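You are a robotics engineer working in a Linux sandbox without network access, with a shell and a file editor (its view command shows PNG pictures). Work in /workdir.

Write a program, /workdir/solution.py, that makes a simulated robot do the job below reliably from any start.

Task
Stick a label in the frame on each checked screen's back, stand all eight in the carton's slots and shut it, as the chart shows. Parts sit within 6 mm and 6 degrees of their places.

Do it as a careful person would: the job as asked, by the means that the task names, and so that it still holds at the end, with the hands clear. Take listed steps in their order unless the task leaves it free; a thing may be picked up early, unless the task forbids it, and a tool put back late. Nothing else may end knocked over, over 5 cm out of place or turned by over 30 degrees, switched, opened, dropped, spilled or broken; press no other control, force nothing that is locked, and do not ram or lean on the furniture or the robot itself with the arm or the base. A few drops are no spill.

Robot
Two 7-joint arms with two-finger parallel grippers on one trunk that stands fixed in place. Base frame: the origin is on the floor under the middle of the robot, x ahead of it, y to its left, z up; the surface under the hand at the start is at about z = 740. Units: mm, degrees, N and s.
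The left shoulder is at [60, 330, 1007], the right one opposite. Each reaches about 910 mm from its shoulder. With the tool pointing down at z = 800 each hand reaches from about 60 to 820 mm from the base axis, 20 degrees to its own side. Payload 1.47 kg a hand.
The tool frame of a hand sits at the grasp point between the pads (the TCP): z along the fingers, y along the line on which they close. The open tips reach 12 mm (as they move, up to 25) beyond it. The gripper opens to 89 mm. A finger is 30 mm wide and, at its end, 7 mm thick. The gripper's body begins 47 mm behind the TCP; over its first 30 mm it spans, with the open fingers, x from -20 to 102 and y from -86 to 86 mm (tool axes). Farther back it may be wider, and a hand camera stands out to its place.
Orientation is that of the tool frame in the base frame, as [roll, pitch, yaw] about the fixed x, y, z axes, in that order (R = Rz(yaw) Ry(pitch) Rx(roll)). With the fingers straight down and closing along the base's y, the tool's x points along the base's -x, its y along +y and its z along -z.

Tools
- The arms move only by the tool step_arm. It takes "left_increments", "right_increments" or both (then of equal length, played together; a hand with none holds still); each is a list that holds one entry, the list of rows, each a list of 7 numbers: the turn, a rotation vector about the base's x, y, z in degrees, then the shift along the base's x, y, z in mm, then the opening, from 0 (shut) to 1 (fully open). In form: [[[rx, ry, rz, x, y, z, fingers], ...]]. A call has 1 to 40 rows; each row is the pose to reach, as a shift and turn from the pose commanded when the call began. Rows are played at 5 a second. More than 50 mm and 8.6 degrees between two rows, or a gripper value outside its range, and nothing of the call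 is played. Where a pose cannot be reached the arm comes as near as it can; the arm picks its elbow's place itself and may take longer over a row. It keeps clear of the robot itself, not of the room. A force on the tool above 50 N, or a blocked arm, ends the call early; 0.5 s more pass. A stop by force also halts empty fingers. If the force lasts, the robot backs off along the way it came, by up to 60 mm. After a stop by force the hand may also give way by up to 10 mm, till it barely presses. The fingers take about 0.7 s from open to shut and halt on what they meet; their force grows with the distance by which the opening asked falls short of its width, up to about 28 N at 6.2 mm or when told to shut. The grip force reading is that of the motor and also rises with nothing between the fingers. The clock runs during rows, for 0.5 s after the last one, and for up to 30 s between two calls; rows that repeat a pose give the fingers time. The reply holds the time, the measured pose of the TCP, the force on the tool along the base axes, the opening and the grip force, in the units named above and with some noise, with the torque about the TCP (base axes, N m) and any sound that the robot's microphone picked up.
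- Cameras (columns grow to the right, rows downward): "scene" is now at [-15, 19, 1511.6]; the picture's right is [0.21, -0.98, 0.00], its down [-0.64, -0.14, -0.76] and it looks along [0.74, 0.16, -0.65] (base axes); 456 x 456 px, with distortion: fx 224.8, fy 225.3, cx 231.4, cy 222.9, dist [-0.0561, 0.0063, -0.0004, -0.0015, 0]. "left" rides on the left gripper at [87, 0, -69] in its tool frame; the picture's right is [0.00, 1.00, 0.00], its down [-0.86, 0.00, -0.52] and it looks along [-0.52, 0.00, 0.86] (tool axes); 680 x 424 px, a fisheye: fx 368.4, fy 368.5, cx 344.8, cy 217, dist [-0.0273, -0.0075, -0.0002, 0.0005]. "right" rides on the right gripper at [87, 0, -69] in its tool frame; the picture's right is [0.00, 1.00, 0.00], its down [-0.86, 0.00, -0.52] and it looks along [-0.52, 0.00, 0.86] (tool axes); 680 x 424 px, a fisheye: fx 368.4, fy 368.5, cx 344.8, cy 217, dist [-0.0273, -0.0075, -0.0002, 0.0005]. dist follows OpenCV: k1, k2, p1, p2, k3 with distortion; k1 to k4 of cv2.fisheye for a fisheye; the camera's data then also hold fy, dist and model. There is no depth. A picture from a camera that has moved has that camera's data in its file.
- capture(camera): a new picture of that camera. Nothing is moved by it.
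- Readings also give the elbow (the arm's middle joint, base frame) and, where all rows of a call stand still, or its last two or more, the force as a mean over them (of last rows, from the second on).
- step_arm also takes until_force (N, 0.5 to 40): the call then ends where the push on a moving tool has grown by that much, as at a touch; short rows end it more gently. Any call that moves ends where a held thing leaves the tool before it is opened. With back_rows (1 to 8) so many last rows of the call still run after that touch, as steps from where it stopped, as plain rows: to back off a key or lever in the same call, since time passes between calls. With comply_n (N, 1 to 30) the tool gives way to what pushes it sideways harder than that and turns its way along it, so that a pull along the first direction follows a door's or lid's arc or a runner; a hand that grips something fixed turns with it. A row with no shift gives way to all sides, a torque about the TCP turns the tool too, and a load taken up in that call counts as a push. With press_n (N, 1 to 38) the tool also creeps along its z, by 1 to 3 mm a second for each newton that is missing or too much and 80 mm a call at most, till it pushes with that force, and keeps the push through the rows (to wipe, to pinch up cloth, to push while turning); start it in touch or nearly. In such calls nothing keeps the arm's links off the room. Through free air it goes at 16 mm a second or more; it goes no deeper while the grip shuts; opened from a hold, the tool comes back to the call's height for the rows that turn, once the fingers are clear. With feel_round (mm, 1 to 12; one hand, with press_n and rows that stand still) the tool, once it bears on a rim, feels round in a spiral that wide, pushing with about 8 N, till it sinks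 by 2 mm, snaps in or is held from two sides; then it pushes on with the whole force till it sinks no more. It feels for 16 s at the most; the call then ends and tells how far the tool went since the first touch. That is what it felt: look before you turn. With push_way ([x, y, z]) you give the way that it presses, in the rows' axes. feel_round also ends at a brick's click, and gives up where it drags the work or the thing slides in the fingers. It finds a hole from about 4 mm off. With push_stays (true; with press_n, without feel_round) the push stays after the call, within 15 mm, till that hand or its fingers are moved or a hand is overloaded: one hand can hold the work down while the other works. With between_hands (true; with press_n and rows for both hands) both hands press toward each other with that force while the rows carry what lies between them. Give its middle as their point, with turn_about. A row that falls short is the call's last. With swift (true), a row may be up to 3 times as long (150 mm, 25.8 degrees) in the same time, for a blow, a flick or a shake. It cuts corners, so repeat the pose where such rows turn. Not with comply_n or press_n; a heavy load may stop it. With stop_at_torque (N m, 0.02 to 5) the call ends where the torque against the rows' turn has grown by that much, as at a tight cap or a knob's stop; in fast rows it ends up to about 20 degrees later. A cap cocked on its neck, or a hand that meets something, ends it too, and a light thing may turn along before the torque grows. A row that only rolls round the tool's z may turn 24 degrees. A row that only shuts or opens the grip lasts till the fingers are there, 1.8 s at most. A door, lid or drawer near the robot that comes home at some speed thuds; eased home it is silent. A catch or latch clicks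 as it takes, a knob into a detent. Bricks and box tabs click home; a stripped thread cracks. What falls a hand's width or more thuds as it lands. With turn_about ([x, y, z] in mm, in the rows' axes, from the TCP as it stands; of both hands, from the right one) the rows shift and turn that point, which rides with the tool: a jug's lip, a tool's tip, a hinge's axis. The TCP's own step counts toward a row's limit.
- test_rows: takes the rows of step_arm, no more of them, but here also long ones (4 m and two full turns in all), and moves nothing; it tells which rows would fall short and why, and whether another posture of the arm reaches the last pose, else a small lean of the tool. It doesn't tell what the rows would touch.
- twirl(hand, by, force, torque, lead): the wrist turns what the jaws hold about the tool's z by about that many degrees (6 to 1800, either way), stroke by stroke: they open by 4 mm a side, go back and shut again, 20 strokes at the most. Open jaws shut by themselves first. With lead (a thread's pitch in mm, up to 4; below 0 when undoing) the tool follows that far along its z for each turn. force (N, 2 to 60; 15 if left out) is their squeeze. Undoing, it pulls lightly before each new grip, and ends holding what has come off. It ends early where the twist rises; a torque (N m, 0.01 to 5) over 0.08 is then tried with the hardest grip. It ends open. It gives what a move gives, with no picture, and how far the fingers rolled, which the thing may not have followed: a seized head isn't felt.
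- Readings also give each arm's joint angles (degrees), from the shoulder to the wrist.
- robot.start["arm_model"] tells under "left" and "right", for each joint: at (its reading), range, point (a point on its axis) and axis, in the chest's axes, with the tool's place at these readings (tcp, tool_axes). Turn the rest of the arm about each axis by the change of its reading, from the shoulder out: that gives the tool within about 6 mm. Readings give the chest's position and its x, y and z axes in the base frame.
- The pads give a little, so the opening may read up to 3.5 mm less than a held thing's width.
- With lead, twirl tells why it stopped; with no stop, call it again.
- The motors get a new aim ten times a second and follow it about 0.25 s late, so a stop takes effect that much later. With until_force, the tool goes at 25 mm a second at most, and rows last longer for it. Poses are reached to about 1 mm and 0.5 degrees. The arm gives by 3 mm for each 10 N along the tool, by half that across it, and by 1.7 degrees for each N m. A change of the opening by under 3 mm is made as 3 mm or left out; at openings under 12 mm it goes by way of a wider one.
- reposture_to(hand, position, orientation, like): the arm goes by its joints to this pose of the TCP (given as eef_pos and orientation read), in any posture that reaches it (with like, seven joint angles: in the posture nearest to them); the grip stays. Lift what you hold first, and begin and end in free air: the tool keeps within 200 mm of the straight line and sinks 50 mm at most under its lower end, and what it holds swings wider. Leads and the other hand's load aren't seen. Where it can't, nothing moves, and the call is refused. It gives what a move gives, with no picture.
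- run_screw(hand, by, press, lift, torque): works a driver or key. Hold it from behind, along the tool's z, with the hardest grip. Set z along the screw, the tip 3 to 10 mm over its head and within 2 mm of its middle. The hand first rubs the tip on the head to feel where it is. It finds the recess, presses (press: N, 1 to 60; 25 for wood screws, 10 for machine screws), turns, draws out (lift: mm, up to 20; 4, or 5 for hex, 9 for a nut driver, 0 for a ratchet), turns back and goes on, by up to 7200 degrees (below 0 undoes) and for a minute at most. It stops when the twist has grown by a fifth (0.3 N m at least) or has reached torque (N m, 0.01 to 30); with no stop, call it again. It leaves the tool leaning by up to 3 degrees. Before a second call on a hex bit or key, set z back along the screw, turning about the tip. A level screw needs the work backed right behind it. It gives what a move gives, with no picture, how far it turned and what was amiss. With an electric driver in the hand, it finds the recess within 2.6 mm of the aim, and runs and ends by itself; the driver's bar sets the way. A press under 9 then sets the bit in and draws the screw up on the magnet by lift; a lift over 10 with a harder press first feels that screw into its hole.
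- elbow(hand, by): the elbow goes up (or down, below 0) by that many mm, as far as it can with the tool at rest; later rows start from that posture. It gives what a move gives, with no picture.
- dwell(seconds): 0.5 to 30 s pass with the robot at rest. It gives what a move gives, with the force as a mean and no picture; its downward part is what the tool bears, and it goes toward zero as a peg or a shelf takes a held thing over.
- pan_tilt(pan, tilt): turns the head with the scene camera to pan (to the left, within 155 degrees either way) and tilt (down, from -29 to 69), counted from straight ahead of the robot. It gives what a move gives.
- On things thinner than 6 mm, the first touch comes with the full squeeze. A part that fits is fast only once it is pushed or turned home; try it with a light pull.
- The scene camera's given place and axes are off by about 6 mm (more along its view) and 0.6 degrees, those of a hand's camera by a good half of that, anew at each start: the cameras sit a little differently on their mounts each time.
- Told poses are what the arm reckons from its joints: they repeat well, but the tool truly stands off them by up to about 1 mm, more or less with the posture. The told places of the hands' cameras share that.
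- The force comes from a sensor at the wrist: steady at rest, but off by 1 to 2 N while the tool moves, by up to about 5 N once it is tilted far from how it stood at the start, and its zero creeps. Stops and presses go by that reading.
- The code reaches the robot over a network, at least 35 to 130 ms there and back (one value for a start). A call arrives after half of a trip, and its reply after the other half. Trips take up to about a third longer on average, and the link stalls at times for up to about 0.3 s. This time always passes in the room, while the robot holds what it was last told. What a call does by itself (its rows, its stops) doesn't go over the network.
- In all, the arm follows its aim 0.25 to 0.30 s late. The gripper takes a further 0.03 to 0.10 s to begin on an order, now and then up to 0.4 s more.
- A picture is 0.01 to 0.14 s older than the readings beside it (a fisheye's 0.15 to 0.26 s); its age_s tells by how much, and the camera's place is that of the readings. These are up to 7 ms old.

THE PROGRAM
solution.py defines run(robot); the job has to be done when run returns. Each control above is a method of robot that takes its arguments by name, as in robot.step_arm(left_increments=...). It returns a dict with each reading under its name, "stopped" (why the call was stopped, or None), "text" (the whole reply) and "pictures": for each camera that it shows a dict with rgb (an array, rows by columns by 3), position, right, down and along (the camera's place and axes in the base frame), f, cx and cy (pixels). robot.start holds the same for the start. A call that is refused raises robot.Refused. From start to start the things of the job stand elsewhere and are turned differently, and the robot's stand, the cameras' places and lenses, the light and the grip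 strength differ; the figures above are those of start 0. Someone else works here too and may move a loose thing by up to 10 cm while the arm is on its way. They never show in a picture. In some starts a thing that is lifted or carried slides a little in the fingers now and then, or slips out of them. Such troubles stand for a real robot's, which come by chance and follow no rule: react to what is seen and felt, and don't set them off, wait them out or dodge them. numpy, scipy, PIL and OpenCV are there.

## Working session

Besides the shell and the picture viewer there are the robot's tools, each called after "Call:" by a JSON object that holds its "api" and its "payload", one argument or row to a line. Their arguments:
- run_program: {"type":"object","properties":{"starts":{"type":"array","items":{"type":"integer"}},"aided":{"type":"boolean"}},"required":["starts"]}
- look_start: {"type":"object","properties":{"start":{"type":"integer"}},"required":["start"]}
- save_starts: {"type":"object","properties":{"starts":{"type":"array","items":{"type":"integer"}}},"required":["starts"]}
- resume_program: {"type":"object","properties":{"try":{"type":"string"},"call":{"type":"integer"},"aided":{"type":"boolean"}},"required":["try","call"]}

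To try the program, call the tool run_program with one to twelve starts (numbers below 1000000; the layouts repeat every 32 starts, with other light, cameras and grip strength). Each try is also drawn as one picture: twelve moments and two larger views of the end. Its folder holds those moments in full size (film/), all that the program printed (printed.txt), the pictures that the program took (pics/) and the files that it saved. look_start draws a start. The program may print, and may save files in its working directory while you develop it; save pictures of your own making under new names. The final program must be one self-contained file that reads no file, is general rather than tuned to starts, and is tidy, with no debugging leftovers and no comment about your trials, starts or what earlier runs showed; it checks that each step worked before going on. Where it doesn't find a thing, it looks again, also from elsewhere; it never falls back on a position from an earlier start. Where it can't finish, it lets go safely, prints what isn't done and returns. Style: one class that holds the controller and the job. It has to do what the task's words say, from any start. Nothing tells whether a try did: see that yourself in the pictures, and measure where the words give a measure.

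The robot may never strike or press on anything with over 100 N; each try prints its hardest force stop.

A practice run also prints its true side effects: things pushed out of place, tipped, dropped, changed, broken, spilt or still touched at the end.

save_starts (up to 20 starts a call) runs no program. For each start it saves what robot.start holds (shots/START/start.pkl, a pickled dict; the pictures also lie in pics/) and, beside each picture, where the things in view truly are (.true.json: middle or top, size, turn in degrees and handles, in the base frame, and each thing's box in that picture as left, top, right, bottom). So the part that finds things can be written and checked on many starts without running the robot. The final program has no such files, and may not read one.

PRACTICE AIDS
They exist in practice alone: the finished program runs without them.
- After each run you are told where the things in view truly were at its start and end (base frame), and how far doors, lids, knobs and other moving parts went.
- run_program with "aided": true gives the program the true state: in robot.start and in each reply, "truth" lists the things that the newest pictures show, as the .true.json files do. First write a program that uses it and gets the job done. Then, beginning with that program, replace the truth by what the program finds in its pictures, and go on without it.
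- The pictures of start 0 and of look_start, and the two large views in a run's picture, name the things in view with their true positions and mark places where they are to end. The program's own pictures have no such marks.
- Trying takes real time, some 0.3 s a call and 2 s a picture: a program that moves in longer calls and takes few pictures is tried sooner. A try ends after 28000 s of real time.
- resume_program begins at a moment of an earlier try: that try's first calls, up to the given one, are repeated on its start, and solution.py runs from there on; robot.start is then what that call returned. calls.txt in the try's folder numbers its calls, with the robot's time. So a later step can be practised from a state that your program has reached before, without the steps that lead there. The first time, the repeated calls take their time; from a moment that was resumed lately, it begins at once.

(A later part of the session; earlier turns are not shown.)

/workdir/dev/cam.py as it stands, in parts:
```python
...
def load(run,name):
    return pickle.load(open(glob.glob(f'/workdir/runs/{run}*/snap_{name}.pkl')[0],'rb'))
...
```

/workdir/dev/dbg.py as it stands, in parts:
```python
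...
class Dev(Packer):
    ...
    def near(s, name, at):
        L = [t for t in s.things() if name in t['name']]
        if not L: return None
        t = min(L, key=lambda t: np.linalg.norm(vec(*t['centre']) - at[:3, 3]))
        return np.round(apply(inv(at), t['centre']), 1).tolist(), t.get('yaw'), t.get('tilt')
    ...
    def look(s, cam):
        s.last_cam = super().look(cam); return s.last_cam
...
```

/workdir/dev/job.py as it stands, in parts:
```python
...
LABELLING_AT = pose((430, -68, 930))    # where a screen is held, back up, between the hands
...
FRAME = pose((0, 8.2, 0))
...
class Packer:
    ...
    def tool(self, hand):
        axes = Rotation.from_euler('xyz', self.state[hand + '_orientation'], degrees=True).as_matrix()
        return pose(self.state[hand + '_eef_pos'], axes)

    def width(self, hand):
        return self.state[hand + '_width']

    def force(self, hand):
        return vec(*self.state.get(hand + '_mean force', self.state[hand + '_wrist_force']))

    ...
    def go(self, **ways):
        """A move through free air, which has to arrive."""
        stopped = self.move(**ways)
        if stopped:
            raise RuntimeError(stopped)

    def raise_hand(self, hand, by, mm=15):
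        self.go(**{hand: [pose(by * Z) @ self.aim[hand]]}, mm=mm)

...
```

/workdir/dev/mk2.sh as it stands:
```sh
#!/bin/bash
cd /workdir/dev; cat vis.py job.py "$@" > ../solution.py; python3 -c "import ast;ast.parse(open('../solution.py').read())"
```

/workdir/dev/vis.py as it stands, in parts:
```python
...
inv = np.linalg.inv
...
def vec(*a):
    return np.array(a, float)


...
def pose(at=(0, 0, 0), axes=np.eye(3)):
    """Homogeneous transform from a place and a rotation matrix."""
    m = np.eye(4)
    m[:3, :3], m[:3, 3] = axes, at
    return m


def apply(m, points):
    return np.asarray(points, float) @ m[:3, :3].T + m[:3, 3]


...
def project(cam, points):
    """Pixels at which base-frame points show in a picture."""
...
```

Call:
{"api": "run_program", "payload": {
  "starts": [34,36,39,45,46,35],
  "aided": true
}}

```text
start 34: the program ran to its end; ended at 935 s after 576 calls; force stops 0; side effects: none; picture: runs/076_start34/film.png
truly, at the start (base frame, mm): checked screen middle [405.0, 330.0, 783.0], turned 0.0 degrees; stock label middle [487.0, -128.0, 815.0], turned -90.0 degrees; checked screen middle [435.0, 330.0, 783.0], turned 0.0 degrees; stock label middle [487.0, -160.0, 815.0], turned -90.0 degrees; checked screen middle [465.0, 330.0, 783.0], turned 0.0 degrees; stock label middle [487.0, -192.0, 815.0], turned -90.0 degrees; checked screen middle [495.0, 330.0, 783.0], turned 0.0 degrees; stock label middle [487.0, -224.0, 815.0], turned -90.0 degrees; checked screen middle [525.0, 330.0, 783.0], turned 0.0 degrees; stock label middle [487.0, -256.0, 815.0], turned -90.0 degrees; checked screen middle [555.0, 330.0, 783.0], turned 0.0 degrees; stock label middle [487.0, -288.0, 815.0], turned -90.0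 degrees; checked screen middle [585.0, 330.0, 783.0], turned 0.0 degrees; stock label middle [487.0, -320.0, 815.0], turned -90.0 degrees; checked screen middle [615.0, 330.0, 783.0], turned 0.0 degrees; stock label middle [487.0, -352.0, 815.0], turned -90.0 degrees
truly, at the end (base frame, mm): checked screen middle [610.0, 49.0, 781.0], turned 5.0 degrees; stock label middle [503.0, 48.0, 790.0], turned -89.0 degrees; checked screen middle [595.0, 48.0, 781.0], turned 5.0 degrees; stock label middle [518.0, 47.0, 789.0], turned -89.0 degrees; checked screen middle [580.0, 48.0, 781.0], turned 5.0 degrees; stock label middle [533.0, 48.0, 790.0], turned -90.0 degrees; checked screen middle [565.0, 49.0, 781.0], turned 5.0 degrees; stock label middle [548.0, 49.0, 790.0], turned -90.0 degrees; checked screen middle [550.0, 49.0, 781.0], turned 5.0 degrees; stock label middle [563.0, 49.0, 791.0], turned -90.0 degrees; checked screen middle [535.0, 48.0, 781.0], turned 6.0 degrees; checked screen middle [520.0, 48.0, 781.0], turned 5.0 degrees; checked screen middle [505.0, 49.0, 781.0], turned 5.0 degrees; slotted screen carton left dust flap middle [555.0, 116.0, 824.0], turned to 1.0 degrees (shut 0.0, open 150.0); slotted screen carton tuck flap middle [490.0, 50.0, 815.0], turned to 4.5 degrees (shut 4.0, open 90.0); slotted screen carton lid middle [557.0, 50.0, 826.0], turned to -0.0 degrees (shut 0.0, open 175.0)
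truly, parts that move: slotted screen carton left dust flap turns from 0 (shut) to 150 (open) degrees: 1 at the start, 1 to 1 on the way, 1 at the end; slotted screen carton tuck flap turns from 4 (shut) to 90 (open) degrees: 4.5 at the start, 4.5 to 4.5 on the way, 4.5 at the end; slotted screen carton lid turns from 0 (shut) to 175 (open) degrees: -0 at the start, -0 to -0 on the way, -0 at the end
labels [0.1 1.7 -0.5] [-1 1.3 0] [0 -0.2 0.5] [0 1.5 1] [0 -0.2 1] [0 0 0.5] [1.2 -1 0] [0.2 0 0.5] rounds 11111111
low {'MAT': 0.8, 'other': 0.69, 'RACK_ROW': 0.63, 'LABEL_ROW': 0.95, 'LABEL': 0.96, 'SCREEN_TOP': 0.63, 'match': 0.92, 'SCREEN': 0.81} t=935
All eight screens are labelled and packed, and the carton is shut.

start 36: the program ran to its end; ended at 777 s after 498 calls; force stops 0; side effects: lcd label is still touched; picture: runs/076_start36/film.png
truly, at the start (base frame, mm): checked screen middle [405.0, 230.0, 783.0], turned 0.0 degrees; stock label middle [487.0, -228.0, 815.0], turned -90.0 degrees; checked screen middle [435.0, 230.0, 783.0], turned 0.0 degrees; stock label middle [487.0, -260.0, 815.0], turned -90.0 degrees; checked screen middle [465.0, 230.0, 783.0], turned 0.0 degrees; stock label middle [487.0, -292.0, 815.0], turned -90.0 degrees; checked screen middle [495.0, 230.0, 783.0], turned 0.0 degrees; stock label middle [487.0, -324.0, 815.0], turned -90.0 degrees; checked screen middle [525.0, 230.0, 783.0], turned 0.0 degrees; stock label middle [487.0, -356.0, 815.0], turned -90.0 degrees; checked screen middle [555.0, 230.0, 783.0], turned 0.0 degrees; stock label middle [487.0, -388.0, 815.0], turned -90.0 degrees; checked screen middle [585.0, 230.0, 783.0], turned 0.0 degrees; stock label middle [487.0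, -420.0, 815.0], turned -90.0 degrees; checked screen middle [615.0, 230.0, 783.0], turned 0.0 degrees; stock label middle [487.0, -452.0, 815.0], turned -90.0 degrees
truly, at the end (base frame, mm): checked screen middle [611.0, -49.0, 781.0], turned -180.0 degrees; stock label middle [487.0, -228.0, 815.0], turned -90.0 degrees; checked screen middle [596.0, -48.0, 781.0], turned -180.0 degrees; stock label middle [574.0, 207.0, 901.0], turned -122.0 degrees; checked screen middle [581.0, -48.0, 781.0], turned -178.0 degrees; stock label middle [534.0, -47.0, 790.0], turned 90.0 degrees; checked screen middle [566.0, -48.0, 781.0], turned -180.0 degrees; stock label middle [550.0, -49.0, 789.0], turned 148.0 degrees; checked screen middle [551.0, -49.0, 781.0], turned -180.0 degrees; stock label middle [565.0, -48.0, 789.0], turned -170.0 degrees; checked screen middle [535.0, -47.0, 781.0], turned -178.0 degrees; stock label middle [579.0, -48.0, 788.0], turned -91.0 degrees; checked screen middle [584.0, 232.0, 783.0], turned -89.0 degrees; stock label middle [595.0, -50.0, 788.0], turned 175.0 degrees; checked screen middle [615.0, 230.0, 783.0], turned 0.0 degrees; stock label middle [610.0, -51.0, 790.0], turned 178.0 degrees
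!! t=407 k=3 stow_screen/lower_screen row 4 (left hand): F changed by as much as was asked [] w 2.9 32.4 at [[564.5, -88.4, 909.5]]
!! t=433 k=3 stow_screen/lower_screen row 17 (left hand): F changed by as much as was aske [] w 2.9 32.4 at [[564.5, -87.7, 839.7]]
Stopped: the label slipped out of the fingers.
labels [1.8 0.3 -0.5] [1.2 -1.6 -0.5] [0.4 -1.5 -0.5] [0.5 -0.5 0.5] [0 -0.8 -1.5] [0.3 0.2 -1] rounds 1111115
low {'MAT': 0.98, 'other': 0.8, 'RACK_ROW': 0.77, 'LABEL_ROW': 0.99, 'LABEL': 0.98, 'SCREEN_TOP': 0.66, 'match': 0.37, 'SCREEN': 0.72} t=777
Not done: 2 screens have no label; 2 screens are not in their slots; the dust flaps are not folded in; the lid is not shut.

start 39: the program ran to its end; ended at 943 s after 591 calls; force stops 0; side effects: none; picture: runs/076_start39/film.png
truly, at the start (base frame, mm): checked screen middle [405.0, 380.0, 783.0], turned 0.0 degrees; stock label middle [487.0, -78.0, 815.0], turned -90.0 degrees; checked screen middle [435.0, 380.0, 783.0], turned 0.0 degrees; stock label middle [487.0, -110.0, 815.0], turned -90.0 degrees; checked screen middle [465.0, 380.0, 783.0], turned 0.0 degrees; stock label middle [487.0, -142.0, 815.0], turned -90.0 degrees; checked screen middle [495.0, 380.0, 783.0], turned 0.0 degrees; stock label middle [487.0, -174.0, 815.0], turned -90.0 degrees; checked screen middle [525.0, 380.0, 783.0], turned 0.0 degrees; stock label middle [487.0, -206.0, 815.0], turned -90.0 degrees; checked screen middle [555.0, 380.0, 783.0], turned 0.0 degrees; stock label middle [487.0, -238.0, 815.0], turned -90.0 degrees; checked screen middle [585.0, 380.0, 783.0], turned 0.0 degrees; stock label middle [487.0, -270.0, 815.0], turned -90.0 degrees; checked screen middle [615.0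, 380.0, 783.0], turned 0.0 degrees; stock label middle [487.0, -302.0, 815.0], turned -90.0 degrees
truly, at the end (base frame, mm): checked screen middle [610.0, 97.0, 781.0], turned 3.0 degrees; stock label middle [504.0, 99.0, 790.0], turned -53.0 degrees; checked screen middle [595.0, 101.0, 781.0], turned 3.0 degrees; stock label middle [519.0, 98.0, 789.0], turned 90.0 degrees; checked screen middle [580.0, 98.0, 781.0], turned 3.0 degrees; stock label middle [533.0, 99.0, 789.0], turned -90.0 degrees; checked screen middle [566.0, 98.0, 781.0], turned 3.0 degrees; stock label middle [548.0, 99.0, 788.0], turned -90.0 degrees; checked screen middle [550.0, 99.0, 781.0], turned 3.0 degrees; stock label middle [564.0, 99.0, 790.0], turned -85.0 degrees; checked screen middle [535.0, 99.0, 781.0], turned 3.0 degrees; checked screen middle [521.0, 99.0, 781.0], turned 3.0 degrees; checked screen middle [506.0, 98.0, 781.0], turned 4.0 degrees; slotted screen carton left dust flap middle [555.0, 166.0, 824.0], turned to 1.0 degrees (shut 0.0, open 150.0); slotted screen carton lid middle [557.0, 100.0, 826.0], turned to -0.0 degrees (shut 0.0, open 175.0); slotted screen carton tuck flap middle [490.0, 100.0, 815.0], turned to 4.5 degrees (shut 4.0, open 90.0)
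truly, parts that move: slotted screen carton left dust flap turns from 0 (shut) to 150 (open) degrees: 1 at the start, 1 to 1 on the way, 1 at the end; slotted screen carton lid turns from 0 (shut) to 175 (open) degrees: -0 at the start, -0 to -0 on the way, -0 at the end; slotted screen carton tuck flap turns from 4 (shut) to 90 (open) degrees: 4.5 at the start, 4.5 to 4.5 on the way, 4.5 at the end
!! t=18 k=0 pick_label/pick_label row 5 (right hand): the held thing left the tool; th [] w 16.4 0.4 at [[465.9, -299.2, 916.8]]
!! t=232 k=1 stow_screen/lower_screen row 17 (left hand): F changed by as much as was aske [] w 2.8 32.4 at [[596.4, 57.4, 839.0]]
!! t=539 k=4 stow_screen/lower_screen row 5 (left hand): F changed by as much as was asked [] w 2.8 32.4 at [[551.9, 60.1, 904.9]]
!! t=549 k=4 stow_screen/secure_screen/inspect_screen slide [2 -5.3 5.1]
labels [0.2 1 -1] [-0.5 0.8 -0.5] [0 1 0] [-0.5 0.8 0.5] [0.3 -1.2 1] [-0.2 -0.7 0] [0.8 -0.7 -1.5] [-0.8 0 0] rounds 31121111
low {'MAT': 1.0, 'other': 0.88, 'RACK_ROW': 0.73, 'LABEL_ROW': 0.97, 'LABEL': 0.95, 'SCREEN_TOP': 0.63, 'match': 0.92, 'SCREEN': 0.79} t=943
All eight screens are labelled and packed, and the carton is shut.

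start 45: the program ran to its end; ended at 940 s after 565 calls; force stops 0; side effects: none; picture: runs/076_start45/film.png
truly, at the start (base frame, mm): checked screen middle [505.0, 280.0, 783.0], turned 0.0 degrees; stock label middle [587.0, -178.0, 815.0], turned -90.0 degrees; checked screen middle [535.0, 280.0, 783.0], turned 0.0 degrees; stock label middle [587.0, -210.0, 815.0], turned -90.0 degrees; checked screen middle [565.0, 280.0, 783.0], turned 0.0 degrees; stock label middle [587.0, -242.0, 815.0], turned -90.0 degrees; checked screen middle [595.0, 280.0, 783.0], turned 0.0 degrees; stock label middle [587.0, -274.0, 815.0], turned -90.0 degrees; checked screen middle [625.0, 280.0, 783.0], turned 0.0 degrees; stock label middle [587.0, -306.0, 815.0], turned -90.0 degrees; checked screen middle [655.0, 280.0, 783.0], turned 0.0 degrees; stock label middle [587.0, -338.0, 815.0], turned -90.0 degrees; checked screen middle [685.0, 280.0, 783.0], turned 0.0 degrees; stock label middle [587.0, -370.0, 815.0], turned -90.0 degrees; checked screen middle [715.0, 280.0, 783.0], turned 0.0 degrees; stock label middle [587.0, -402.0, 815.0], turned -90.0 degrees
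truly, at the end (base frame, mm): checked screen middle [711.0, -1.0, 781.0], turned 173.0 degrees; stock label middle [604.0, 1.0, 789.0], turned 51.0 degrees; checked screen middle [695.0, 0.0, 781.0], turned 173.0 degrees; stock label middle [618.0, 3.0, 789.0], turned 89.0 degrees; checked screen middle [680.0, 0.0, 781.0], turned 173.0 degrees; checked screen middle [666.0, 0.0, 781.0], turned 173.0 degrees; checked screen middle [650.0, 0.0, 781.0], turned 173.0 degrees; checked screen middle [636.0, 2.0, 781.0], turned 173.0 degrees; checked screen middle [620.0, 2.0, 781.0], turned 173.0 degrees; checked screen middle [605.0, 0.0, 781.0], turned 173.0 degrees; slotted screen carton left dust flap middle [655.0, 67.0, 824.0], turned to 1.0 degrees (shut 0.0, open 150.0); slotted screen carton lid middle [657.0, 1.0, 826.0], turned to -0.0 degrees (shut 0.0, open 175.0); slotted screen carton tuck flap middle [590.0, 1.0, 815.0], turned to 4.5 degrees (shut 4.0, open 90.0); slotted screen carton right dust flap middle [655.0, -65.0, 824.0], turned to 1.0 degrees (shut 0.0, open 150.0); slotted screen carton middle [656.0, 1.0, 781.0], turned -90.0 degrees
truly, parts that move: slotted screen carton left dust flap turns from 0 (shut) to 150 (open) degrees: 142.1 at the start, 1 to 142.1 on the way, 1 at the end; slotted screen carton right dust flap turns from 0 (shut) to 150 (open) degrees: 142.1 at the start, 1 to 142.1 on the way, 1 at the end; slotted screen carton lid turns from 0 (shut) to 175 (open) degrees: -0 at the start, -0 to -0 on the way, -0 at the end; slotted screen carton tuck flap turns from 4 (shut) to 90 (open) degrees: 4.5 at the start, 4.5 to 4.5 on the way, 4.5 at the end
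!! t=753 k=6 stow_screen/lower_screen row 17 (left hand): F changed by as much as was aske [] w 2.8 31.6 at [[620.6, -38.6, 838.1]]
!! t=858 k=7 stow_screen/lower_screen row 17 (left hand): F changed by as much as was aske [] w 2.8 32.5 at [[605.9, -40.3, 838.8]]
labels [0 -0.2 -1.5] [-1.3 1.2 1.5] [-0.5 -0.7 -2.5] [-0.2 1 -0.5] [0.2 0 -1] [0.5 -0.5 -1.5] [-1 -0.2 -1.5] [-1 -1 -1] rounds 11111211
low {'MAT': 0.77, 'other': 0.73, 'RACK_ROW': 0.77, 'LABEL_ROW': 0.99, 'LABEL': 0.95, 'SCREEN_TOP': 0.62, 'match': 0.93, 'SCREEN': 0.8} t=940
All eight screens are labelled and packed, and the carton is shut.

start 46: the program ran to its end; ended at 947 s after 579 calls; force stops 0; side effects: none; picture: runs/076_start46/film.png
truly, at the start (base frame, mm): checked screen middle [405.0, 430.0, 783.0], turned 0.0 degrees; stock label middle [487.0, -28.0, 815.0], turned -90.0 degrees; checked screen middle [435.0, 430.0, 783.0], turned 0.0 degrees; stock label middle [487.0, -60.0, 815.0], turned -90.0 degrees; checked screen middle [465.0, 430.0, 783.0], turned 0.0 degrees; stock label middle [487.0, -92.0, 815.0], turned -90.0 degrees; checked screen middle [495.0, 430.0, 783.0], turned 0.0 degrees; stock label middle [487.0, -124.0, 815.0], turned -90.0 degrees; checked screen middle [525.0, 430.0, 783.0], turned 0.0 degrees; stock label middle [487.0, -156.0, 815.0], turned -90.0 degrees; checked screen middle [555.0, 430.0, 783.0], turned 0.0 degrees; stock label middle [487.0, -188.0, 815.0], turned -90.0 degrees; checked screen middle [585.0, 430.0, 783.0], turned 0.0 degrees; stock label middle [487.0, -220.0, 815.0], turned -90.0 degrees; checked screen middle [615.0, 430.0, 783.0], turned 0.0 degrees; stock label middle [487.0, -252.0, 815.0],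 turned -90.0 degrees
truly, at the end (base frame, mm): checked screen middle [610.0, 149.0, 781.0], turned 3.0 degrees; stock label middle [504.0, 150.0, 789.0], turned 90.0 degrees; checked screen middle [595.0, 149.0, 781.0], turned 3.0 degrees; stock label middle [518.0, 149.0, 789.0], turned -89.0 degrees; checked screen middle [580.0, 148.0, 781.0], turned 3.0 degrees; stock label middle [535.0, 150.0, 789.0], turned 90.0 degrees; checked screen middle [566.0, 149.0, 781.0], turned 3.0 degrees; checked screen middle [550.0, 150.0, 781.0], turned 3.0 degrees; stock label middle [564.0, 148.0, 789.0], turned 90.0 degrees; checked screen middle [536.0, 150.0, 781.0], turned 3.0 degrees; checked screen middle [520.0, 149.0, 781.0], turned 3.0 degrees; checked screen middle [506.0, 150.0, 781.0], turned 3.0 degrees; slotted screen carton left dust flap middle [555.0, 216.0, 824.0], turned to 1.0 degrees (shut 0.0, open 150.0); slotted screen carton lid middle [557.0, 150.0, 826.0], turned to -0.0 degrees (shut 0.0, open 175.0); slotted screen carton tuck flap middle [490.0, 150.0, 815.0], turned to 4.5 degrees (shut 4.0, open 90.0); slotted screen carton right dust flap middle [555.0, 84.0, 824.0], turned to 1.0 degrees (shut 0.0, open 150.0)
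truly, parts that move: slotted screen carton left dust flap turns from 0 (shut) to 150 (open) degrees: 1 at the start, 1 to 1 on the way, 1 at the end; slotted screen carton lid turns from 0 (shut) to 175 (open) degrees: -0 at the start, -0 to -0 on the way, -0 at the end; slotted screen carton tuck flap turns from 4 (shut) to 90 (open) degrees: 4.5 at the start, 4.5 to 4.5 on the way, 4.5 at the end; slotted screen carton right dust flap turns from 0 (shut) to 150 (open) degrees: 1 at the start, 1 to 1 on the way, 1 at the end
labels [-0.2 0.5 -0.5] [-1 0.8 0] [-0.1 -1.2 -0.5] [0 -0.5 -0.5] [0 0.5 0.5] [-0.2 -1 -1.5] [-0.5 -0.5 0.5] [-0.2 -0.8 0] rounds 11111111
low {'MAT': 0.96, 'other': 0.8, 'RACK_ROW': 0.82, 'LABEL_ROW': 0.94, 'LABEL': 0.98, 'SCREEN_TOP': 0.62, 'match': 0.92, 'SCREEN': 0.79} t=947
All eight screens are labelled and packed, and the carton is shut.

start 35: the program ran to its end; ended at 921 s after 573 calls; force stops 0; side effects: none; picture: runs/076_start35/film.png
truly, at the start (base frame, mm): checked screen middle [455.0, 380.0, 783.0], turned 0.0 degrees; stock label middle [537.0, -78.0, 815.0], turned -90.0 degrees; checked screen middle [485.0, 380.0, 783.0], turned 0.0 degrees; stock label middle [537.0, -110.0, 815.0], turned -90.0 degrees; checked screen middle [515.0, 380.0, 783.0], turned 0.0 degrees; stock label middle [537.0, -142.0, 815.0], turned -90.0 degrees; checked screen middle [545.0, 380.0, 783.0], turned 0.0 degrees; stock label middle [537.0, -174.0, 815.0], turned -90.0 degrees; checked screen middle [575.0, 380.0, 783.0], turned 0.0 degrees; stock label middle [537.0, -206.0, 815.0], turned -90.0 degrees; checked screen middle [605.0, 380.0, 783.0], turned 0.0 degrees; stock label middle [537.0,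 -238.0, 815.0], turned -90.0 degrees; checked screen middle [635.0, 380.0, 783.0], turned 0.0 degrees; stock label middle [537.0, -270.0, 815.0], turned -90.0 degrees; checked screen middle [665.0, 380.0, 783.0], turned 0.0 degrees; stock label middle [537.0, -302.0, 815.0], turned -90.0 degrees
truly, at the end (base frame, mm): checked screen middle [660.0, 100.0, 781.0], turned 3.0 degrees; stock label middle [554.0, 98.0, 789.0], turned 86.0 degrees; checked screen middle [645.0, 100.0, 781.0], turned 3.0 degrees; stock label middle [568.0, 99.0, 789.0], turned -90.0 degrees; checked screen middle [630.0, 100.0, 781.0], turned 3.0 degrees; stock label middle [583.0, 101.0, 789.0], turned 154.0 degrees; checked screen middle [615.0, 99.0, 781.0], turned 3.0 degrees; stock label middle [598.0, 99.0, 789.0], turned 90.0 degrees; checked screen middle [600.0, 100.0, 781.0], turned 3.0 degrees; checked screen middle [585.0, 102.0, 781.0], turned 3.0 degrees; checked screen middle [570.0, 100.0, 781.0], turned 3.0 degrees; checked screen middle [556.0, 100.0, 781.0], turned 3.0 degrees; slotted screen carton left dust flap middle [605.0, 166.0, 824.0], turned to 1.0 degrees (shut 0.0, open 150.0); slotted screen carton lid middle [607.0, 100.0, 826.0], turned to -0.0 degrees (shut 0.0, open 175.0); slotted screen carton tuck flap middle [540.0, 100.0, 815.0], turned to 4.5 degrees (shut 4.0, open 90.0); slotted screen carton right dust flap middle [605.0, 34.0, 824.0], turned to 1.0 degrees (shut 0.0, open 150.0)
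truly, parts that move: slotted screen carton left dust flap turns from 0 (shut) to 150 (open) degrees: 1 at the start, 1 to 1 on the way, 1 at the end; slotted screen carton lid turns from 0 (shut) to 175 (open) degrees: -0 at the start, -0 to -0 on the way, -0 at the end; slotted screen carton tuck flap turns from 4 (shut) to 90 (open) degrees: 4.5 at the start, 4.5 to 4.5 on the way, 4.5 at the end; slotted screen carton right dust flap turns from 0 (shut) to 150 (open) degrees: 1 at the start, 1 to 1 on the way, 1 at the end
!! t=446 k=4 pick_screen row 6 (left hand): the held thing left the tool; the [] w 0.0 0.4 at [[576.2, 340.4, 905.6]]
!! t=638 k=5 stow_screen/lower_screen row 17 (left hand): F changed by as much as was aske [] w 2.9 31.7 at [[585.7, 60.3, 837.1]]
labels [0.2 0.2 0] [-0.8 1 -1.5] [-1 -0.4 -1] [-1.2 -0.3 0.5] [0.5 -1 -1] [-0.2 -1 -1] [0.8 -0.5 -1] [0.8 -1 -1] rounds 11111111
low {'MAT': 0.88, 'other': 0.9, 'RACK_ROW': 0.8, 'LABEL_ROW': 0.98, 'LABEL': 0.89, 'SCREEN_TOP': 0.63, 'match': 0.93, 'SCREEN': 0.73} t=921
All eight screens are labelled and packed, and the carton is shut.
```

```bash
cd /workdir/runs; awk '/STATE cycle6/{f=1} f' 076_start36/log.txt | sed -e 's/stick_label\/stick_label\///' -e 's/lay_label\/lay_label/L/' -e 's/ q \[.*//' | cut -c1-220; grep -E "^X" 076_start36/log.txt
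```

```text
STATE cycle6 t=636.8
t=638.1 pick_label/pick_label repost right err [0.1 -0.3 -0.4 0.1 -0.4 0.1] [81, -76, -64, 161, -104, 69, -15]
t=639.5 pick_label/pick_label right [452.7, -260.6, 875.5] err [0 0 0 -0.3 0.3 0] F [ 0.26  0.25 -0.2 ] w 23.5
  fit 58 LABEL [489.4 -259 815.5 0 0 -0.1] share 1.00
t=641.5 pick_label/pick_label right [453.7, -260.2, 833.9] err [-0.5 0.3 0.1 -0.3 0.4 -0.1] F [-0.2  0.1  0.3] w 23.5
t=644.1 pick_label/pick_label right [466.7, -259.4, 855.0] err [0.3 -0.1 0 0.2 0.1 0.3] F [-0.2  0.3  0.1] w 23.5
t=645.5 pick_label/pick_label right [466.7, -259.3, 855.0] err [0.4 -0.1 0 0.2 -0.2 0] F [-0.02  0.15 -0.01] w 0.5
t=647.5 pick_label/pick_label right [466.3, -259.9, 945.8] err [-0.2 0.1 -0.3 0.2 -0.2 0] F [-0.1  0.2  0.1] w 0.5
t=649.0 pick_screen repost left err [-0.3 -0.4 0 0.1 0.3 0] [12, -10, 2, 122, 1, 68, -77]
t=650.8 pick_screen left [521.5, 219.2, 882.8] err [0 0.2 0.2 -0.2 -0.2 0.1] F [ 0.72 -0.11 -0.11] w 16.1
  fit 59 SCREEN_TOP [583.4 229.5 783 69.2 -69.2 -69.5] share 0.66
t=652.4 pick_screen left [585.3, 188.9, 854.9] err [0.5 -0.3 0.3 0 -0.1 0.2] F [ 0.2  0.  -0.1] w 16.1
t=654.0 pick_screen left [584.3, 189.1, 830.3] err [0.3 0.7 -0.1 0 -0.1 -0.4] F [0.5 0.1 0.2] w 16.1
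t=655.4 pick_screen left [584.6, 190.3, 830.3] err [-0.9 0.4 -0.1 0.1 -0.1 -0.2] F [1.07 0.07 0.07] w 2.9
t=657.4 pick_screen left [584.7, 189.3, 931.1] err [0.1 0.3 -0.9 0 -0.1 -0.4] F [ 0.5  0.2 -0.8] w 2.9
t=659.6 present repost right err [-0.7 0.3 0.7 0.3 -0.1 0] [116, -45, -51, 139, -81, 77, 6]
t=664.3 present left [468.2, -21.1, 928.3] err [-0.9 -0.2 0.5 0.2 -0.2 -0.3] F [ 0.2  0.7 -0.2] w 2.9
t=666.5 inspect_label/inspect_label left [491.1, -23.0, 985.1] err [0.2 0.3 0.1 -0.1 -0.1 -0.4] F [ 0.41  0.61 -0.31] w 2.9
  match 60 [-0.7 -0.5 0 0 0 -0.5] score 0.94
t=668.8 inspect_label/inspect_label left [468.1, -20.2, 928.4] err [-1 -0.1 -0.4 -0.2 -0.2 -0.4] F [0.2 0.7 0. ] w 2.9
t=670.7 secure_screen/inspect_screen/inspect_screen right [419.6, -59.5, 1035.8] err [0.5 0.3 -0.8 -0.2 -0.1 0] F [-0.08  0.23  0.1 ] w 0.5
  fit 61 SCREEN [430.9 -64.7 931.1 0.1 0.5 -0.2] share 0.88
  slide 2.0 0.0 [2 0.1 0]
t=672.6 L right [407.8, -58.0, 982.1] err [0.6 -0.5 -0.8 -0.3 0.3 0] F [0.1 0.2 0.1] w 0.5
t=674.0 L right [409.0, -58.6, 970.4] err [0 0.4 0.1 0.2 -0.1 -0.3] F [0.  0.1 0.1] w 0.5
t=675.2 L right [409.0, -58.6, 970.5] err [0 0.5 0 0.2 -0.1 -0.3] F [-0.17  0.2   0.18] w 24.0
t=677.4 L right [418.7, -58.3, 964.0] err [0.3 0.1 0.1 0.2 0.2 -0.2] F [0.1 0.3 0.2] w 24.0
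t=679.1 L right [422.8, -58.4, 961.1] err [0.3 -0.2 0.3 0 -0.2 -0.1] F [ 0.54  0.27 -0.01] w 24.0
t=680.5 L/push/push right [422.7, -58.2, 960.3] err [0.5 0 0.1 0 -0.2 -0.1] F [0.45 0.23 0.18] w 24.0
t=681.9 L/push/push right [422.8, -58.4, 959.2] err [0.3 0.3 0.2 0 -0.2 -0.1] F [0.5  0.18 0.6 ] w 24.0
t=683.2 L/push/push right [422.8, -58.4, 958.7] err [0.3 0.5 -0.2 0 -0.2 -0.1] F [0.49 0.13 1.05] w 24.0
t=684.6 L/push/push right [421.8, -58.1, 958.5] err [0.6 -0.3 -0.7 -0.1 -0.2 -0.1] F [0.99 0.06 1.95] w 24.0
t=686.0 L/push/push right [421.7, -58.0, 958.5] err [0.7 -0.2 -1.2 -0.1 -0.2 -0.1] F [0.71 0.17 2.13] w 24.0
t=687.4 L/push/push right [421.6, -58.6, 958.1] err [0.1 -0.2 -1.3 -0.1 -0.1 -0.2] F [0.46 0.84 2.57] w 24.0
t=688.7 L/push/push right [421.8, -58.6, 957.5] err [0.1 0.1 -1.2 -0.1 -0.1 -0.1] F [0.25 0.21 3.76] w 24.0
t=689.9 L right [421.3, -58.8, 957.1] err [-0.1 -0.4 -0.8 -0.1 -0.1 -0.2] F [-0.46  0.19  3.02] w 31.9
t=691.1 L/raise_hand right [422.3, -59.0, 959.4] err [-0.3 0.6 -0.1 -0.1 -0.1 -0.1] F [-0.3  0.3  1.3] w 31.7
t=692.5 L right [423.3, -58.9, 961.4] err [-0.2 0.3 0 -0.1 -0.1 -0.1] F [ 0.32  0.36 -0.07] w 23.5
t=693.8 L/push/push right [423.3, -59.0, 960.4] err [-0.3 0.6 0 -0.1 -0.1 -0.2] F [ 0.51  0.28 -0.04] w 23.5
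t=695.2 L/push/push right [422.1, -58.9, 959.2] err [-0.2 -0.4 0.1 -0.1 -0.1 -0.2] F [0.41 0.24 0.03] w 23.5
t=696.6 L/push/push right [422.1, -58.8, 958.8] err [-0.1 -0.1 -0.5 -0.1 -0.1 -0.2] F [0.55 0.3  0.87] w 24.0
t=698.0 L/push/push right [422.1, -58.8, 958.4] err [-0.1 0.1 -0.8 -0.2 0 -0.2] F [0.51 0.21 1.83] w 24.0
t=699.3 L/push/push right [422.2, -58.8, 958.1] err [-0.1 0.3 -1 -0.2 0 -0.1] F [0.42 0.16 2.39] w 24.0
t=700.7 L/push/push right [422.2, -58.7, 957.9] err [0 0.4 -1.3 -0.2 0 -0.2] F [0.42 0.12 2.53] w 23.5
t=702.1 L/push/push right [422.3, -58.6, 957.4] err [0.1 0.7 -1.3 -0.2 0 -0.2] F [0.23 0.02 3.7 ] w 23.5
t=703.2 L right [421.1, -58.6, 957.3] err [0.1 -0.5 -1.2 -0.3 0 -0.2] F [-0.36 -0.16  3.1 ] w 31.9
t=704.4 L/raise_hand right [421.3, -58.6, 959.3] err [0.1 -0.3 -0.2 -0.2 0 -0.2] F [0.2 0.3 0.8] w 31.7
t=705.8 L right [422.6, -58.9, 961.5] err [-0.2 -0.4 -0.1 -0.3 0 -0.2] F [ 0.55  0.2  -0.05] w 23.5
t=707.2 L/push/push right [422.6, -58.8, 960.4] err [-0.1 -0.1 -0.3 -0.2 0 -0.2] F [0.57 0.29 0.02] w 23.5
t=708.5 L/push/push right [422.7, -58.7, 959.3] err [0 0.4 -0.5 -0.2 0 -0.2] F [0.61 0.34 0.17] w 23.5
t=709.9 L/push/push right [421.9, -58.4, 958.4] err [0.3 -0.1 -0.9 -0.3 0 -0.1] F [0.96 0.14 1.52] w 24.0
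t=711.3 L/push/push right [421.9, -58.2, 957.9] err [0.5 0.1 -1.1 -0.3 0.1 -0.2] F [0.64 0.15 2.49] w 23.5
t=712.7 L/push/push right [421.9, -58.4, 957.5] err [0.3 0.2 -1.2 -0.4 0.1 -0.2] F [ 0.3  -0.08  3.58] w 23.5
t=713.8 L right [421.8, -58.0, 957.5] err [0.7 0.1 -1.2 0.1 -0.3 -0.2] F [-0.32 -0.3   3.34] w 31.9
t=715.0 L/raise_hand right [422.3, -59.0, 959.6] err [-0.3 0.6 -0.3 0.1 -0.3 -0.2] F [0.4 0.1 0.7] w 31.7
t=716.4 L right [423.4, -59.0, 961.6] err [-0.3 0.4 -0.2 0.1 -0.4 -0.1] F [0.55 0.24 0.09] w 23.5
t=717.8 L/push/push right [423.4, -58.9, 960.8] err [-0.2 0.7 -0.7 0.1 -0.3 -0.1] F [0.52 0.23 0.04] w 23.5
t=719.1 L/push/push right [423.0, -58.9, 959.3] err [-0.2 0.7 -0.6 0.1 -0.3 -0.1] F [0.5  0.15 0.44] w 23.5
t=720.5 L/push/push right [422.4, -58.7, 958.5] err [0 0.4 -1 0.1 -0.3 -0.1] F [0.61 0.28 1.64] w 23.5
t=721.9 L/push/push right [422.5, -58.6, 958.3] err [0.1 0.7 -1.6 0.1 -0.3 -0.1] F [0.5  0.26 2.49] w 23.5
t=723.2 L/push/push right [422.7, -58.4, 957.7] err [0.3 1 -1.5 0 -0.3 -0.1] F [0.27 0.14 3.55] w 23.5
t=724.6 L/push/push right [422.7, -58.4, 957.7] err [0.3 1.2 -2 0 -0.3 -0.1] F [0.26 0.01 3.73] w 23.5
t=725.8 L right [421.7, -58.4, 956.7] err [0.3 0.2 -1 0 -0.2 -0.1] F [-0.23 -0.27  3.77] w 31.9
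t=727.0 L/raise_hand right [421.6, -58.5, 958.8] err [0.2 0.1 -0.1 0 -0.3 -0.1] F [-0.5  0.1  1.4] w 31.7
t=728.5 L right [423.3, -58.7, 961.8] err [0 0.3 -0.4 0 -0.3 -0.1] F [0.47 0.38 0.07] w 23.5
t=729.9 L/push/push right [423.0, -58.9, 960.5] err [-0.2 0.4 -0.6 0 -0.2 -0.2] F [0.39 0.27 0.12] w 23.5
t=731.3 L/push/push right [423.2, -58.7, 959.1] err [0 1 -0.7 0 -0.2 -0.1] F [0.45 0.27 1.09] w 23.5
t=732.7 L/push/push right [422.5, -58.7, 958.4] err [0 0.6 -1.3 -0.1 -0.2 -0.1] F [0.87 0.35 2.12] w 23.5
t=734.0 L/push/push right [422.6, -58.5, 957.8] err [0.2 0.9 -1.6 -0.1 -0.2 -0.1] F [0.47 0.09 3.58] w 23.5
t=735.4 L/push/push right [422.6, -58.5, 957.8] err [0.2 1.1 -2.1 -0.1 -0.2 -0.1] F [0.34 0.04 3.86] w 23.5
t=736.8 L/push/push right [422.6, -58.3, 957.6] err [0.4 1.2 -2.4 -0.1 -0.2 -0.1] F [ 0.23 -0.18  4.44] w 23.5
t=738.8 L right [421.9, -58.4, 958.6] err [0.3 0.5 -3.4 0 -0.2 -0.2] F [-0.39  0.19  2.06] w 31.7
t=740.0 L/raise_hand right [421.6, -58.3, 958.7] err [0.4 0.2 -0.5 -0.1 -0.2 -0.1] F [-0.7  0.4  1.6] w 31.2
t=741.8 L right [408.6, -58.4, 958.7] err [0.4 0.6 -0.4 0 -0.3 -0.1] F [0.58 0.44 0.07] w 31.7
t=743.1 L/push/push right [408.4, -58.5, 956.9] err [0.3 0.4 -0.1 0 -0.3 -0.2] F [0.6  0.41 0.2 ] w 31.7
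t=744.5 L/push/push right [408.7, -58.6, 956.4] err [0.2 0.7 -1 -0.1 -0.3 -0.2] F [0.42 0.52 0.99] w 31.7
t=745.9 L/push/push right [408.7, -58.4, 955.5] err [0.4 0.7 -1.3 -0.1 -0.3 -0.2] F [0.25 0.28 2.11] w 31.7
t=747.3 L/push/push right [408.5, -58.2, 954.9] err [0.6 0.5 -1.5 -0.2 -0.2 -0.1] F [ 0.03 -0.06  3.54] w 31.7
t=748.6 L/push/push right [408.6, -58.2, 954.9] err [0.6 0.6 -2 -0.2 -0.2 -0.1] F [0.04 0.   3.59] w 31.7
t=750.0 L/push/push right [408.6, -58.0, 954.5] err [0.8 0.6 -2.1 -0.2 -0.2 -0.1] F [-0.11 -0.18  4.08] w 31.7
t=752.6 L/raise_hand right [408.2, -58.8, 960.9] err [0 0.2 -0.5 0 -0.2 -0.1] F [0.7 0.2 0. ] w 31.7
X d7.5 T F3.8 z3.8 w24.0 | T F3.8 z3.7 w23.5 | T F3.6 z3.8 w23.5 | T F3.6 z4.0 w23.5 | T F4.4 z3.9 w23.5 | T F4.0 z0.8 w31.7 |
t=754.8 label_on_screen/inspect_screen/inspect_screen right [420.2, -59.7, 1035.8] err [0.3 0.7 -0.4 0 -0.2 -0.1] F [0.13 0.05 0.42] w 31.7
  fit 62 SCREEN [431.2 -65.2 931.3 0.2 0.6 -0.2] share 0.74
  slide 2.0 0.0 [2 0.1 0]
  match 63 [-14.7 6.3 0 0 0 0] score 0.37
t=757.8 label_on_screen/inspect_screen/inspect_screen right [420.2, -59.7, 1035.9] err [0.3 0.8 -0.5 0 -0.2 -0.1] F [0.03 0.21 0.15] w 31.7
  fit 64 SCREEN [431.4 -65.2 931.3 0.1 0.6 -0.2] share 0.72
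  slide 2.1 0.0 [2.1 0.1 0]
  match 65 [-14.5 6.3 0 0 0 -0.5] score 0.38
t=761.4 stick_label/stick_label right [420.2, -59.6, 1035.9] err [0.4 0.8 -0.5 0 -0.2 -0.1] F [0.08 0.25 0.12] w 0.0
t=762.3 lift_hands right [390.0, -99.7, 1035.1] err [-0.1 -0.7 0.4 -0.1 0.2 0.1] F [0.2 0.2 0. ] w 0.0
t=763.7 lift_hands left [438.5, 19.5, 999.7] err [0.1 -0.3 -0.3 0.1 0 0] F [ 0.3  0.5 -0.4] w 2.9
t=767.6 let_go/return_screen left [584.9, 192.9, 950.0] err [-0.5 -0.3 0.2 -0.2 0.2 0.1] F [ 0.4  0.  -0.5] w 2.9
t=768.6 let_go/return_screen/lower_screen left [584.5, 192.6, 919.4] err [-0.2 0.1 0.8 -0.1 0 0] F [ 0.5 -0.1 -0.4] w 2.9
t=769.4 let_go/return_screen/lower_screen left [584.7, 192.4, 918.6] err [0 -0.1 -0.4 0 0 0] F [ 0.5  0.1 -0.3] w 2.9
t=773.5 let_go/return_screen/lower_screen left [585.2, 193.0, 831.4] err [-0.6 -0.6 -0.2 0 0 0] F [ 0.7 -0.1 -0.2] w 2.9
t=774.7 let_go/return_screen/lower_screen left [585.2, 193.0, 831.5] err [-0.6 -0.6 -0.3 0 0 0.1] F [ 0.52 -0.06  0.12] w 7.9
t=775.9 let_go/return_screen/lower_screen/raise_hand left [585.1, 192.4, 876.7] err [0 -0.5 -0.5 0 0 0] F [ 0.4 -0.1  0. ] w 7.9
t=777.3 let_go/return_screen/raise_hand left [584.7, 192.9, 936.8] err [-0.5 -0.1 -0.6 0 0 0] F [ 0.3  0.  -0.2] w 7.9
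X d9.5 T F3.7 z4.2 w24.5 | n F0.1 z2.2 w24.5 | T F4.0 z-0.3 w32.4 |
X d8.6 T F3.4 z4.1 w24.5 | n F0.2 z2.5 w24.5 | T F3.9 z-0.1 w32.4 |
X d6.0 T F3.2 z3.8 w24.5 | n F0.2 z2.5 w24.5 | T F3.8 z0.2 w32.4 |
X d8.6 T F3.0 z3.5 w24.5 | n F0.2 z2.3 w24.5 | T F4.3 z-0.3 w32.4 |
X d7.9 T F3.4 z4.0 w24.5 | n F0.1 z2.9 w24.5 | T F3.9 z0.0 w32.4 |
X d8.3 T F3.4 z3.9 w24.5 | n F0.7 z1.8 w23.5 | T F4.0 z0.0 w31.7 |
X d7.5 T F3.8 z3.8 w24.0 | T F3.8 z3.7 w23.5 | T F3.6 z3.8 w23.5 | T F3.6 z4.0 w23.5 | T F4.4 z3.9 w23.5 | T F4.0 z0.8 w31.7 |
```

```bash
cd /workdir/runs/076_start36; python3 - <<'E'
import pickle,cv2,numpy as np
ims=[pickle.load(open(f,'rb'))['cam']['rgb'] for f in ('f060_match.pkl','f061_SCREEN.pkl','f062_SCREEN.pkl')]
a=np.vstack([ims[0],ims[1]]); b=cv2.resize(ims[2][:,170:510],None,fx=2,fy=2,interpolation=cv2.INTER_CUBIC)
cv2.imwrite('/workdir/pics/out.png',np.hstack([a,b])[...,::-1])
E
grep -n "" calls.txt | sed -n '415,425p' | cut -c1-150; cat /workdir/dev/x10.py | head -50
```

```text
415:415 650.8 s capture
416:416 652.4 s step_arm
417:417 654.0 s step_arm
418:418 655.4 s step_arm
419:419 657.4 s step_arm
420:420 659.6 s reposture_to
421:421 664.3 s step_arm
422:422 666.5 s step_arm
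423:423 666.6 s capture
424:424 668.8 s step_arm
425:425 670.7 s step_arm
class Exp(Dev):
    def press_label(self, place):
        if 'lay_label' not in self.who(): return
        base = place @ pose(15.5 * X)
        x = (-2, -15.5)[self.packed % 2]
        out = [f'k{self.packed} x{x}']
        def st(tag):
            self.look('right'); c, yaw, t = self.near('label', base)
            out.append(f'{tag} [{c[0]:.1f} {c[1]:.1f} {c[2]:.1f}] t{t} y{(yaw + 180) % 180 - 90:.0f};')
            return t
        st('free')
        sgn = 1
        for force in (0.7, 1.5, 2.5, 4, 5.5, 8):
            self.go(right=[(base @ pose((x, -2 * sgn, TIP + 4), pitched(90)), 14)], mm=5, rest=3)
            F0 = self.force('right')
            Packer.push(self, 'right', -Z, force, 14, 0.6 if force < 2 else 1.5)
            F1 = self.force('right') - F0
            self.go(right=[pose((0, 4 * sgn, 0)) @ self.aim['right']], mm=1, rest=3)
            F2 = self.force('right') - F0
            self.raise_hand('right', 12, mm=4)
            t = st(f'F{F1[2]:.1f}/{F2[2]:.1f} Fy{F2[1]:.1f} drag{4 * sgn}'); sgn = -sgn
            if t > 10: break
        log('Y', *out)
    def stow_screen(self, k):
        if k == 3: raise RuntimeError('enough')
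        super().stow_screen(k)
    def let_go(self): pass
def run(robot):
    Exp(robot).work()
```

View /workdir/pics/out.png

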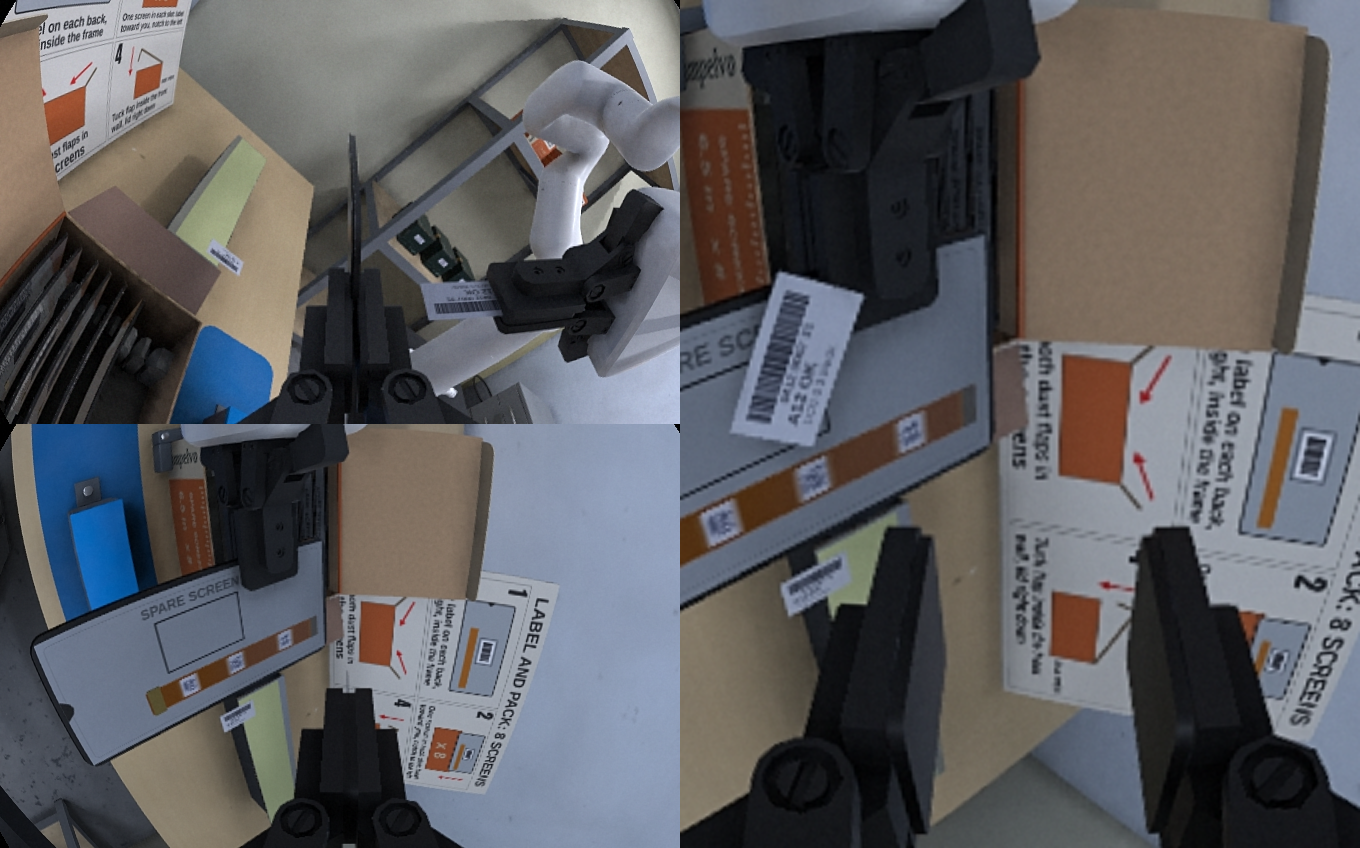

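```bash
cd /workdir/runs/076_start36; sed -n '425,445p' calls.txt | tr '\n' ';'; cd /workdir/dev; cat > x15.py <<'E'
class Exp(Dev):
    def st(s, tag):
        s.look('right'); c, yaw, t = s.near('label', s.place)
        tip = apply(inv(s.place) @ s.tool('right'), (0, 0, 23.2))
        print(f"{tag}: tip {np.round(tip, 1)} w{s.width('right')} F{np.round(s.force('right') - s.f0, 1)} label {c} t{t} y{yaw}")
    def pic(s, tag):
        cam = s.look('left'); uv = project(cam, apply(s.place, (0, 0, 5))).astype(int)
        im = cam['rgb'][max(0, uv[1] - 110):uv[1] + 110, max(0, uv[0] - 60):uv[0] + 140]
        cv2.imwrite(f'p_{tag}.png', cv2.resize(im[..., ::-1], None, fx=2, fy=2, interpolation=cv2.INTER_CUBIC))
    def work(self):
        self.opening = {'left': 0, 'right': 24}; self.f0 = vec(0.5, 0.25, 0)
        self.held = self.as_gripped = inv(self.tool('left')) @ LABELLING_AT
        self.place = pose((430.9, -67.0, 930.4)) @ FRAME
        self.aim['right'] = pose((0, 0, -1.2)) @ self.aim['right']
        self.st('pressed'); self.pic('0')
        self.go(right=[32], rest=1); self.st('open'); self.pic('1')
        self.raise_hand('right', 5, mm=1); self.st('raised'); self.pic('2')
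        self.raise_hand('right', 5, mm=1); self.st('raised'); self.pic('3')
        self.go(right=[24], rest=1); self.st('24'); self.pic('4')
        self.go(right=[40], rest=1); self.st('40'); self.pic('5')
def run(robot):
    Exp(robot).work()
E
./mk2.sh dbg.py x15.py
```

```text
425 670.7 s step_arm;426 670.7 s capture;427 672.6 s step_arm;428 674.0 s step_arm;429 675.2 s step_arm;430 677.4 s step_arm;431 679.1 s step_arm;432 680.5 s step_arm;433 681.9 s step_arm;434 683.2 s step_arm;435 684.6 s step_arm;436 686.0 s step_arm;437 687.4 s step_arm;438 688.7 s step_arm;439 689.9 s step_arm;440 691.1 s step_arm;441 692.5 s step_arm;442 693.8 s step_arm;443 695.2 s step_arm;444 696.6 s step_arm;445 698.0 s step_arm;
```

Call:
{"api": "resume_program", "payload": {
  "try": "076_start36",
  "call": 438,
  "aided": true
}}

```text
start 36: the program ran to its end; ended at 696 s after 17 calls; force stops 0; side effects: lcd label is still touched; lcd is still touched; picture: runs/077_start36/film.png
truly, at the start (base frame, mm): checked screen middle [405.0, 230.0, 783.0], turned 0.0 degrees; stock label middle [487.0, -228.0, 815.0], turned -90.0 degrees; checked screen middle [435.0, 230.0, 783.0], turned 0.0 degrees; stock label middle [487.0, -260.0, 815.0], turned -90.0 degrees; checked screen middle [465.0, 230.0, 783.0], turned 0.0 degrees; stock label middle [487.0, -292.0, 815.0], turned -90.0 degrees; checked screen middle [495.0, 230.0, 783.0], turned 0.0 degrees; stock label middle [487.0, -324.0, 815.0], turned -90.0 degrees; checked screen middle [525.0, 230.0, 783.0], turned 0.0 degrees; stock label middle [487.0, -356.0, 815.0], turned -90.0 degrees; checked screen middle [555.0, 230.0, 783.0], turned 0.0 degrees; stock label middle [487.0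, -388.0, 815.0], turned -90.0 degrees; checked screen middle [585.0, 230.0, 783.0], turned 0.0 degrees; stock label middle [487.0, -420.0, 815.0], turned -90.0 degrees; checked screen middle [615.0, 230.0, 783.0], turned 0.0 degrees; stock label middle [487.0, -452.0, 815.0], turned -90.0 degrees
truly, at the end (base frame, mm): checked screen middle [611.0, -49.0, 781.0], turned -180.0 degrees; stock label middle [487.0, -228.0, 815.0], turned -90.0 degrees; checked screen middle [596.0, -48.0, 781.0], turned -180.0 degrees; stock label middle [441.0, -45.0, 934.0], turned -38.0 degrees; checked screen middle [581.0, -48.0, 781.0], turned -178.0 degrees; checked screen middle [566.0, -48.0, 781.0], turned -180.0 degrees; stock label middle [550.0, -49.0, 789.0], turned 148.0 degrees; checked screen middle [551.0, -49.0, 781.0], turned -180.0 degrees; stock label middle [565.0, -48.0, 789.0], turned -170.0 degrees; checked screen middle [535.0, -47.0, 781.0], turned -178.0 degrees; stock label middle [579.0, -48.0, 788.0], turned -91.0 degrees; checked screen middle [428.0, -66.0, 928.0], turned -90.0 degrees; stock label middle [595.0, -50.0, 788.0], turned 175.0 degrees; stock label middle [610.0, -51.0, 790.0], turned 178.0 degrees; slotted screen carton right dust flap middle [555.0, -152.0, 837.0], turned to 142.1 degrees (shut 0.0, open 150.0); slotted screen carton middle [556.0, -49.0, 781.0], turned -90.0 degrees
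truly, parts that move: slotted screen carton right dust flap turns from 0 (shut) to 150 (open) degrees: 142.1 at the start, 142.1 to 142.1 on the way, 142.1 at the end
pressed: tip [-9.1  0.4  4. ] w24.0 F[-0.2 -0.   3.8] label [10.1, 13.8, 2.6] t11 y-40.0
open: tip [-9.5  0.2  3.6] w31.9 F[-1.  -0.2  3.1] label [10.1, 13.8, 3.6] t11 y-40.0
raised: tip [-8.9 -0.1  7.4] w31.9 F[-0.4  0.   0.1] label [10.1, 13.8, 4.6] t13 y-39.0
raised: tip [-9.3  0.2 13.3] w31.9 F[-0.1 -0.2  0. ] label [10.1, 13.8, 3.6] t13 y-39.0
24: tip [-9.1  0.2 13.3] w24.0 F[ 0.  -0.2 -0.1] label [10.1, 13.8, 3.6] t13 y-38.0
40: tip [-9.2  0.2 13.3] w40.1 F[ 0.1 -0.2 -0.1] label [10.1, 13.8, 3.6] t13 y-38.0
```

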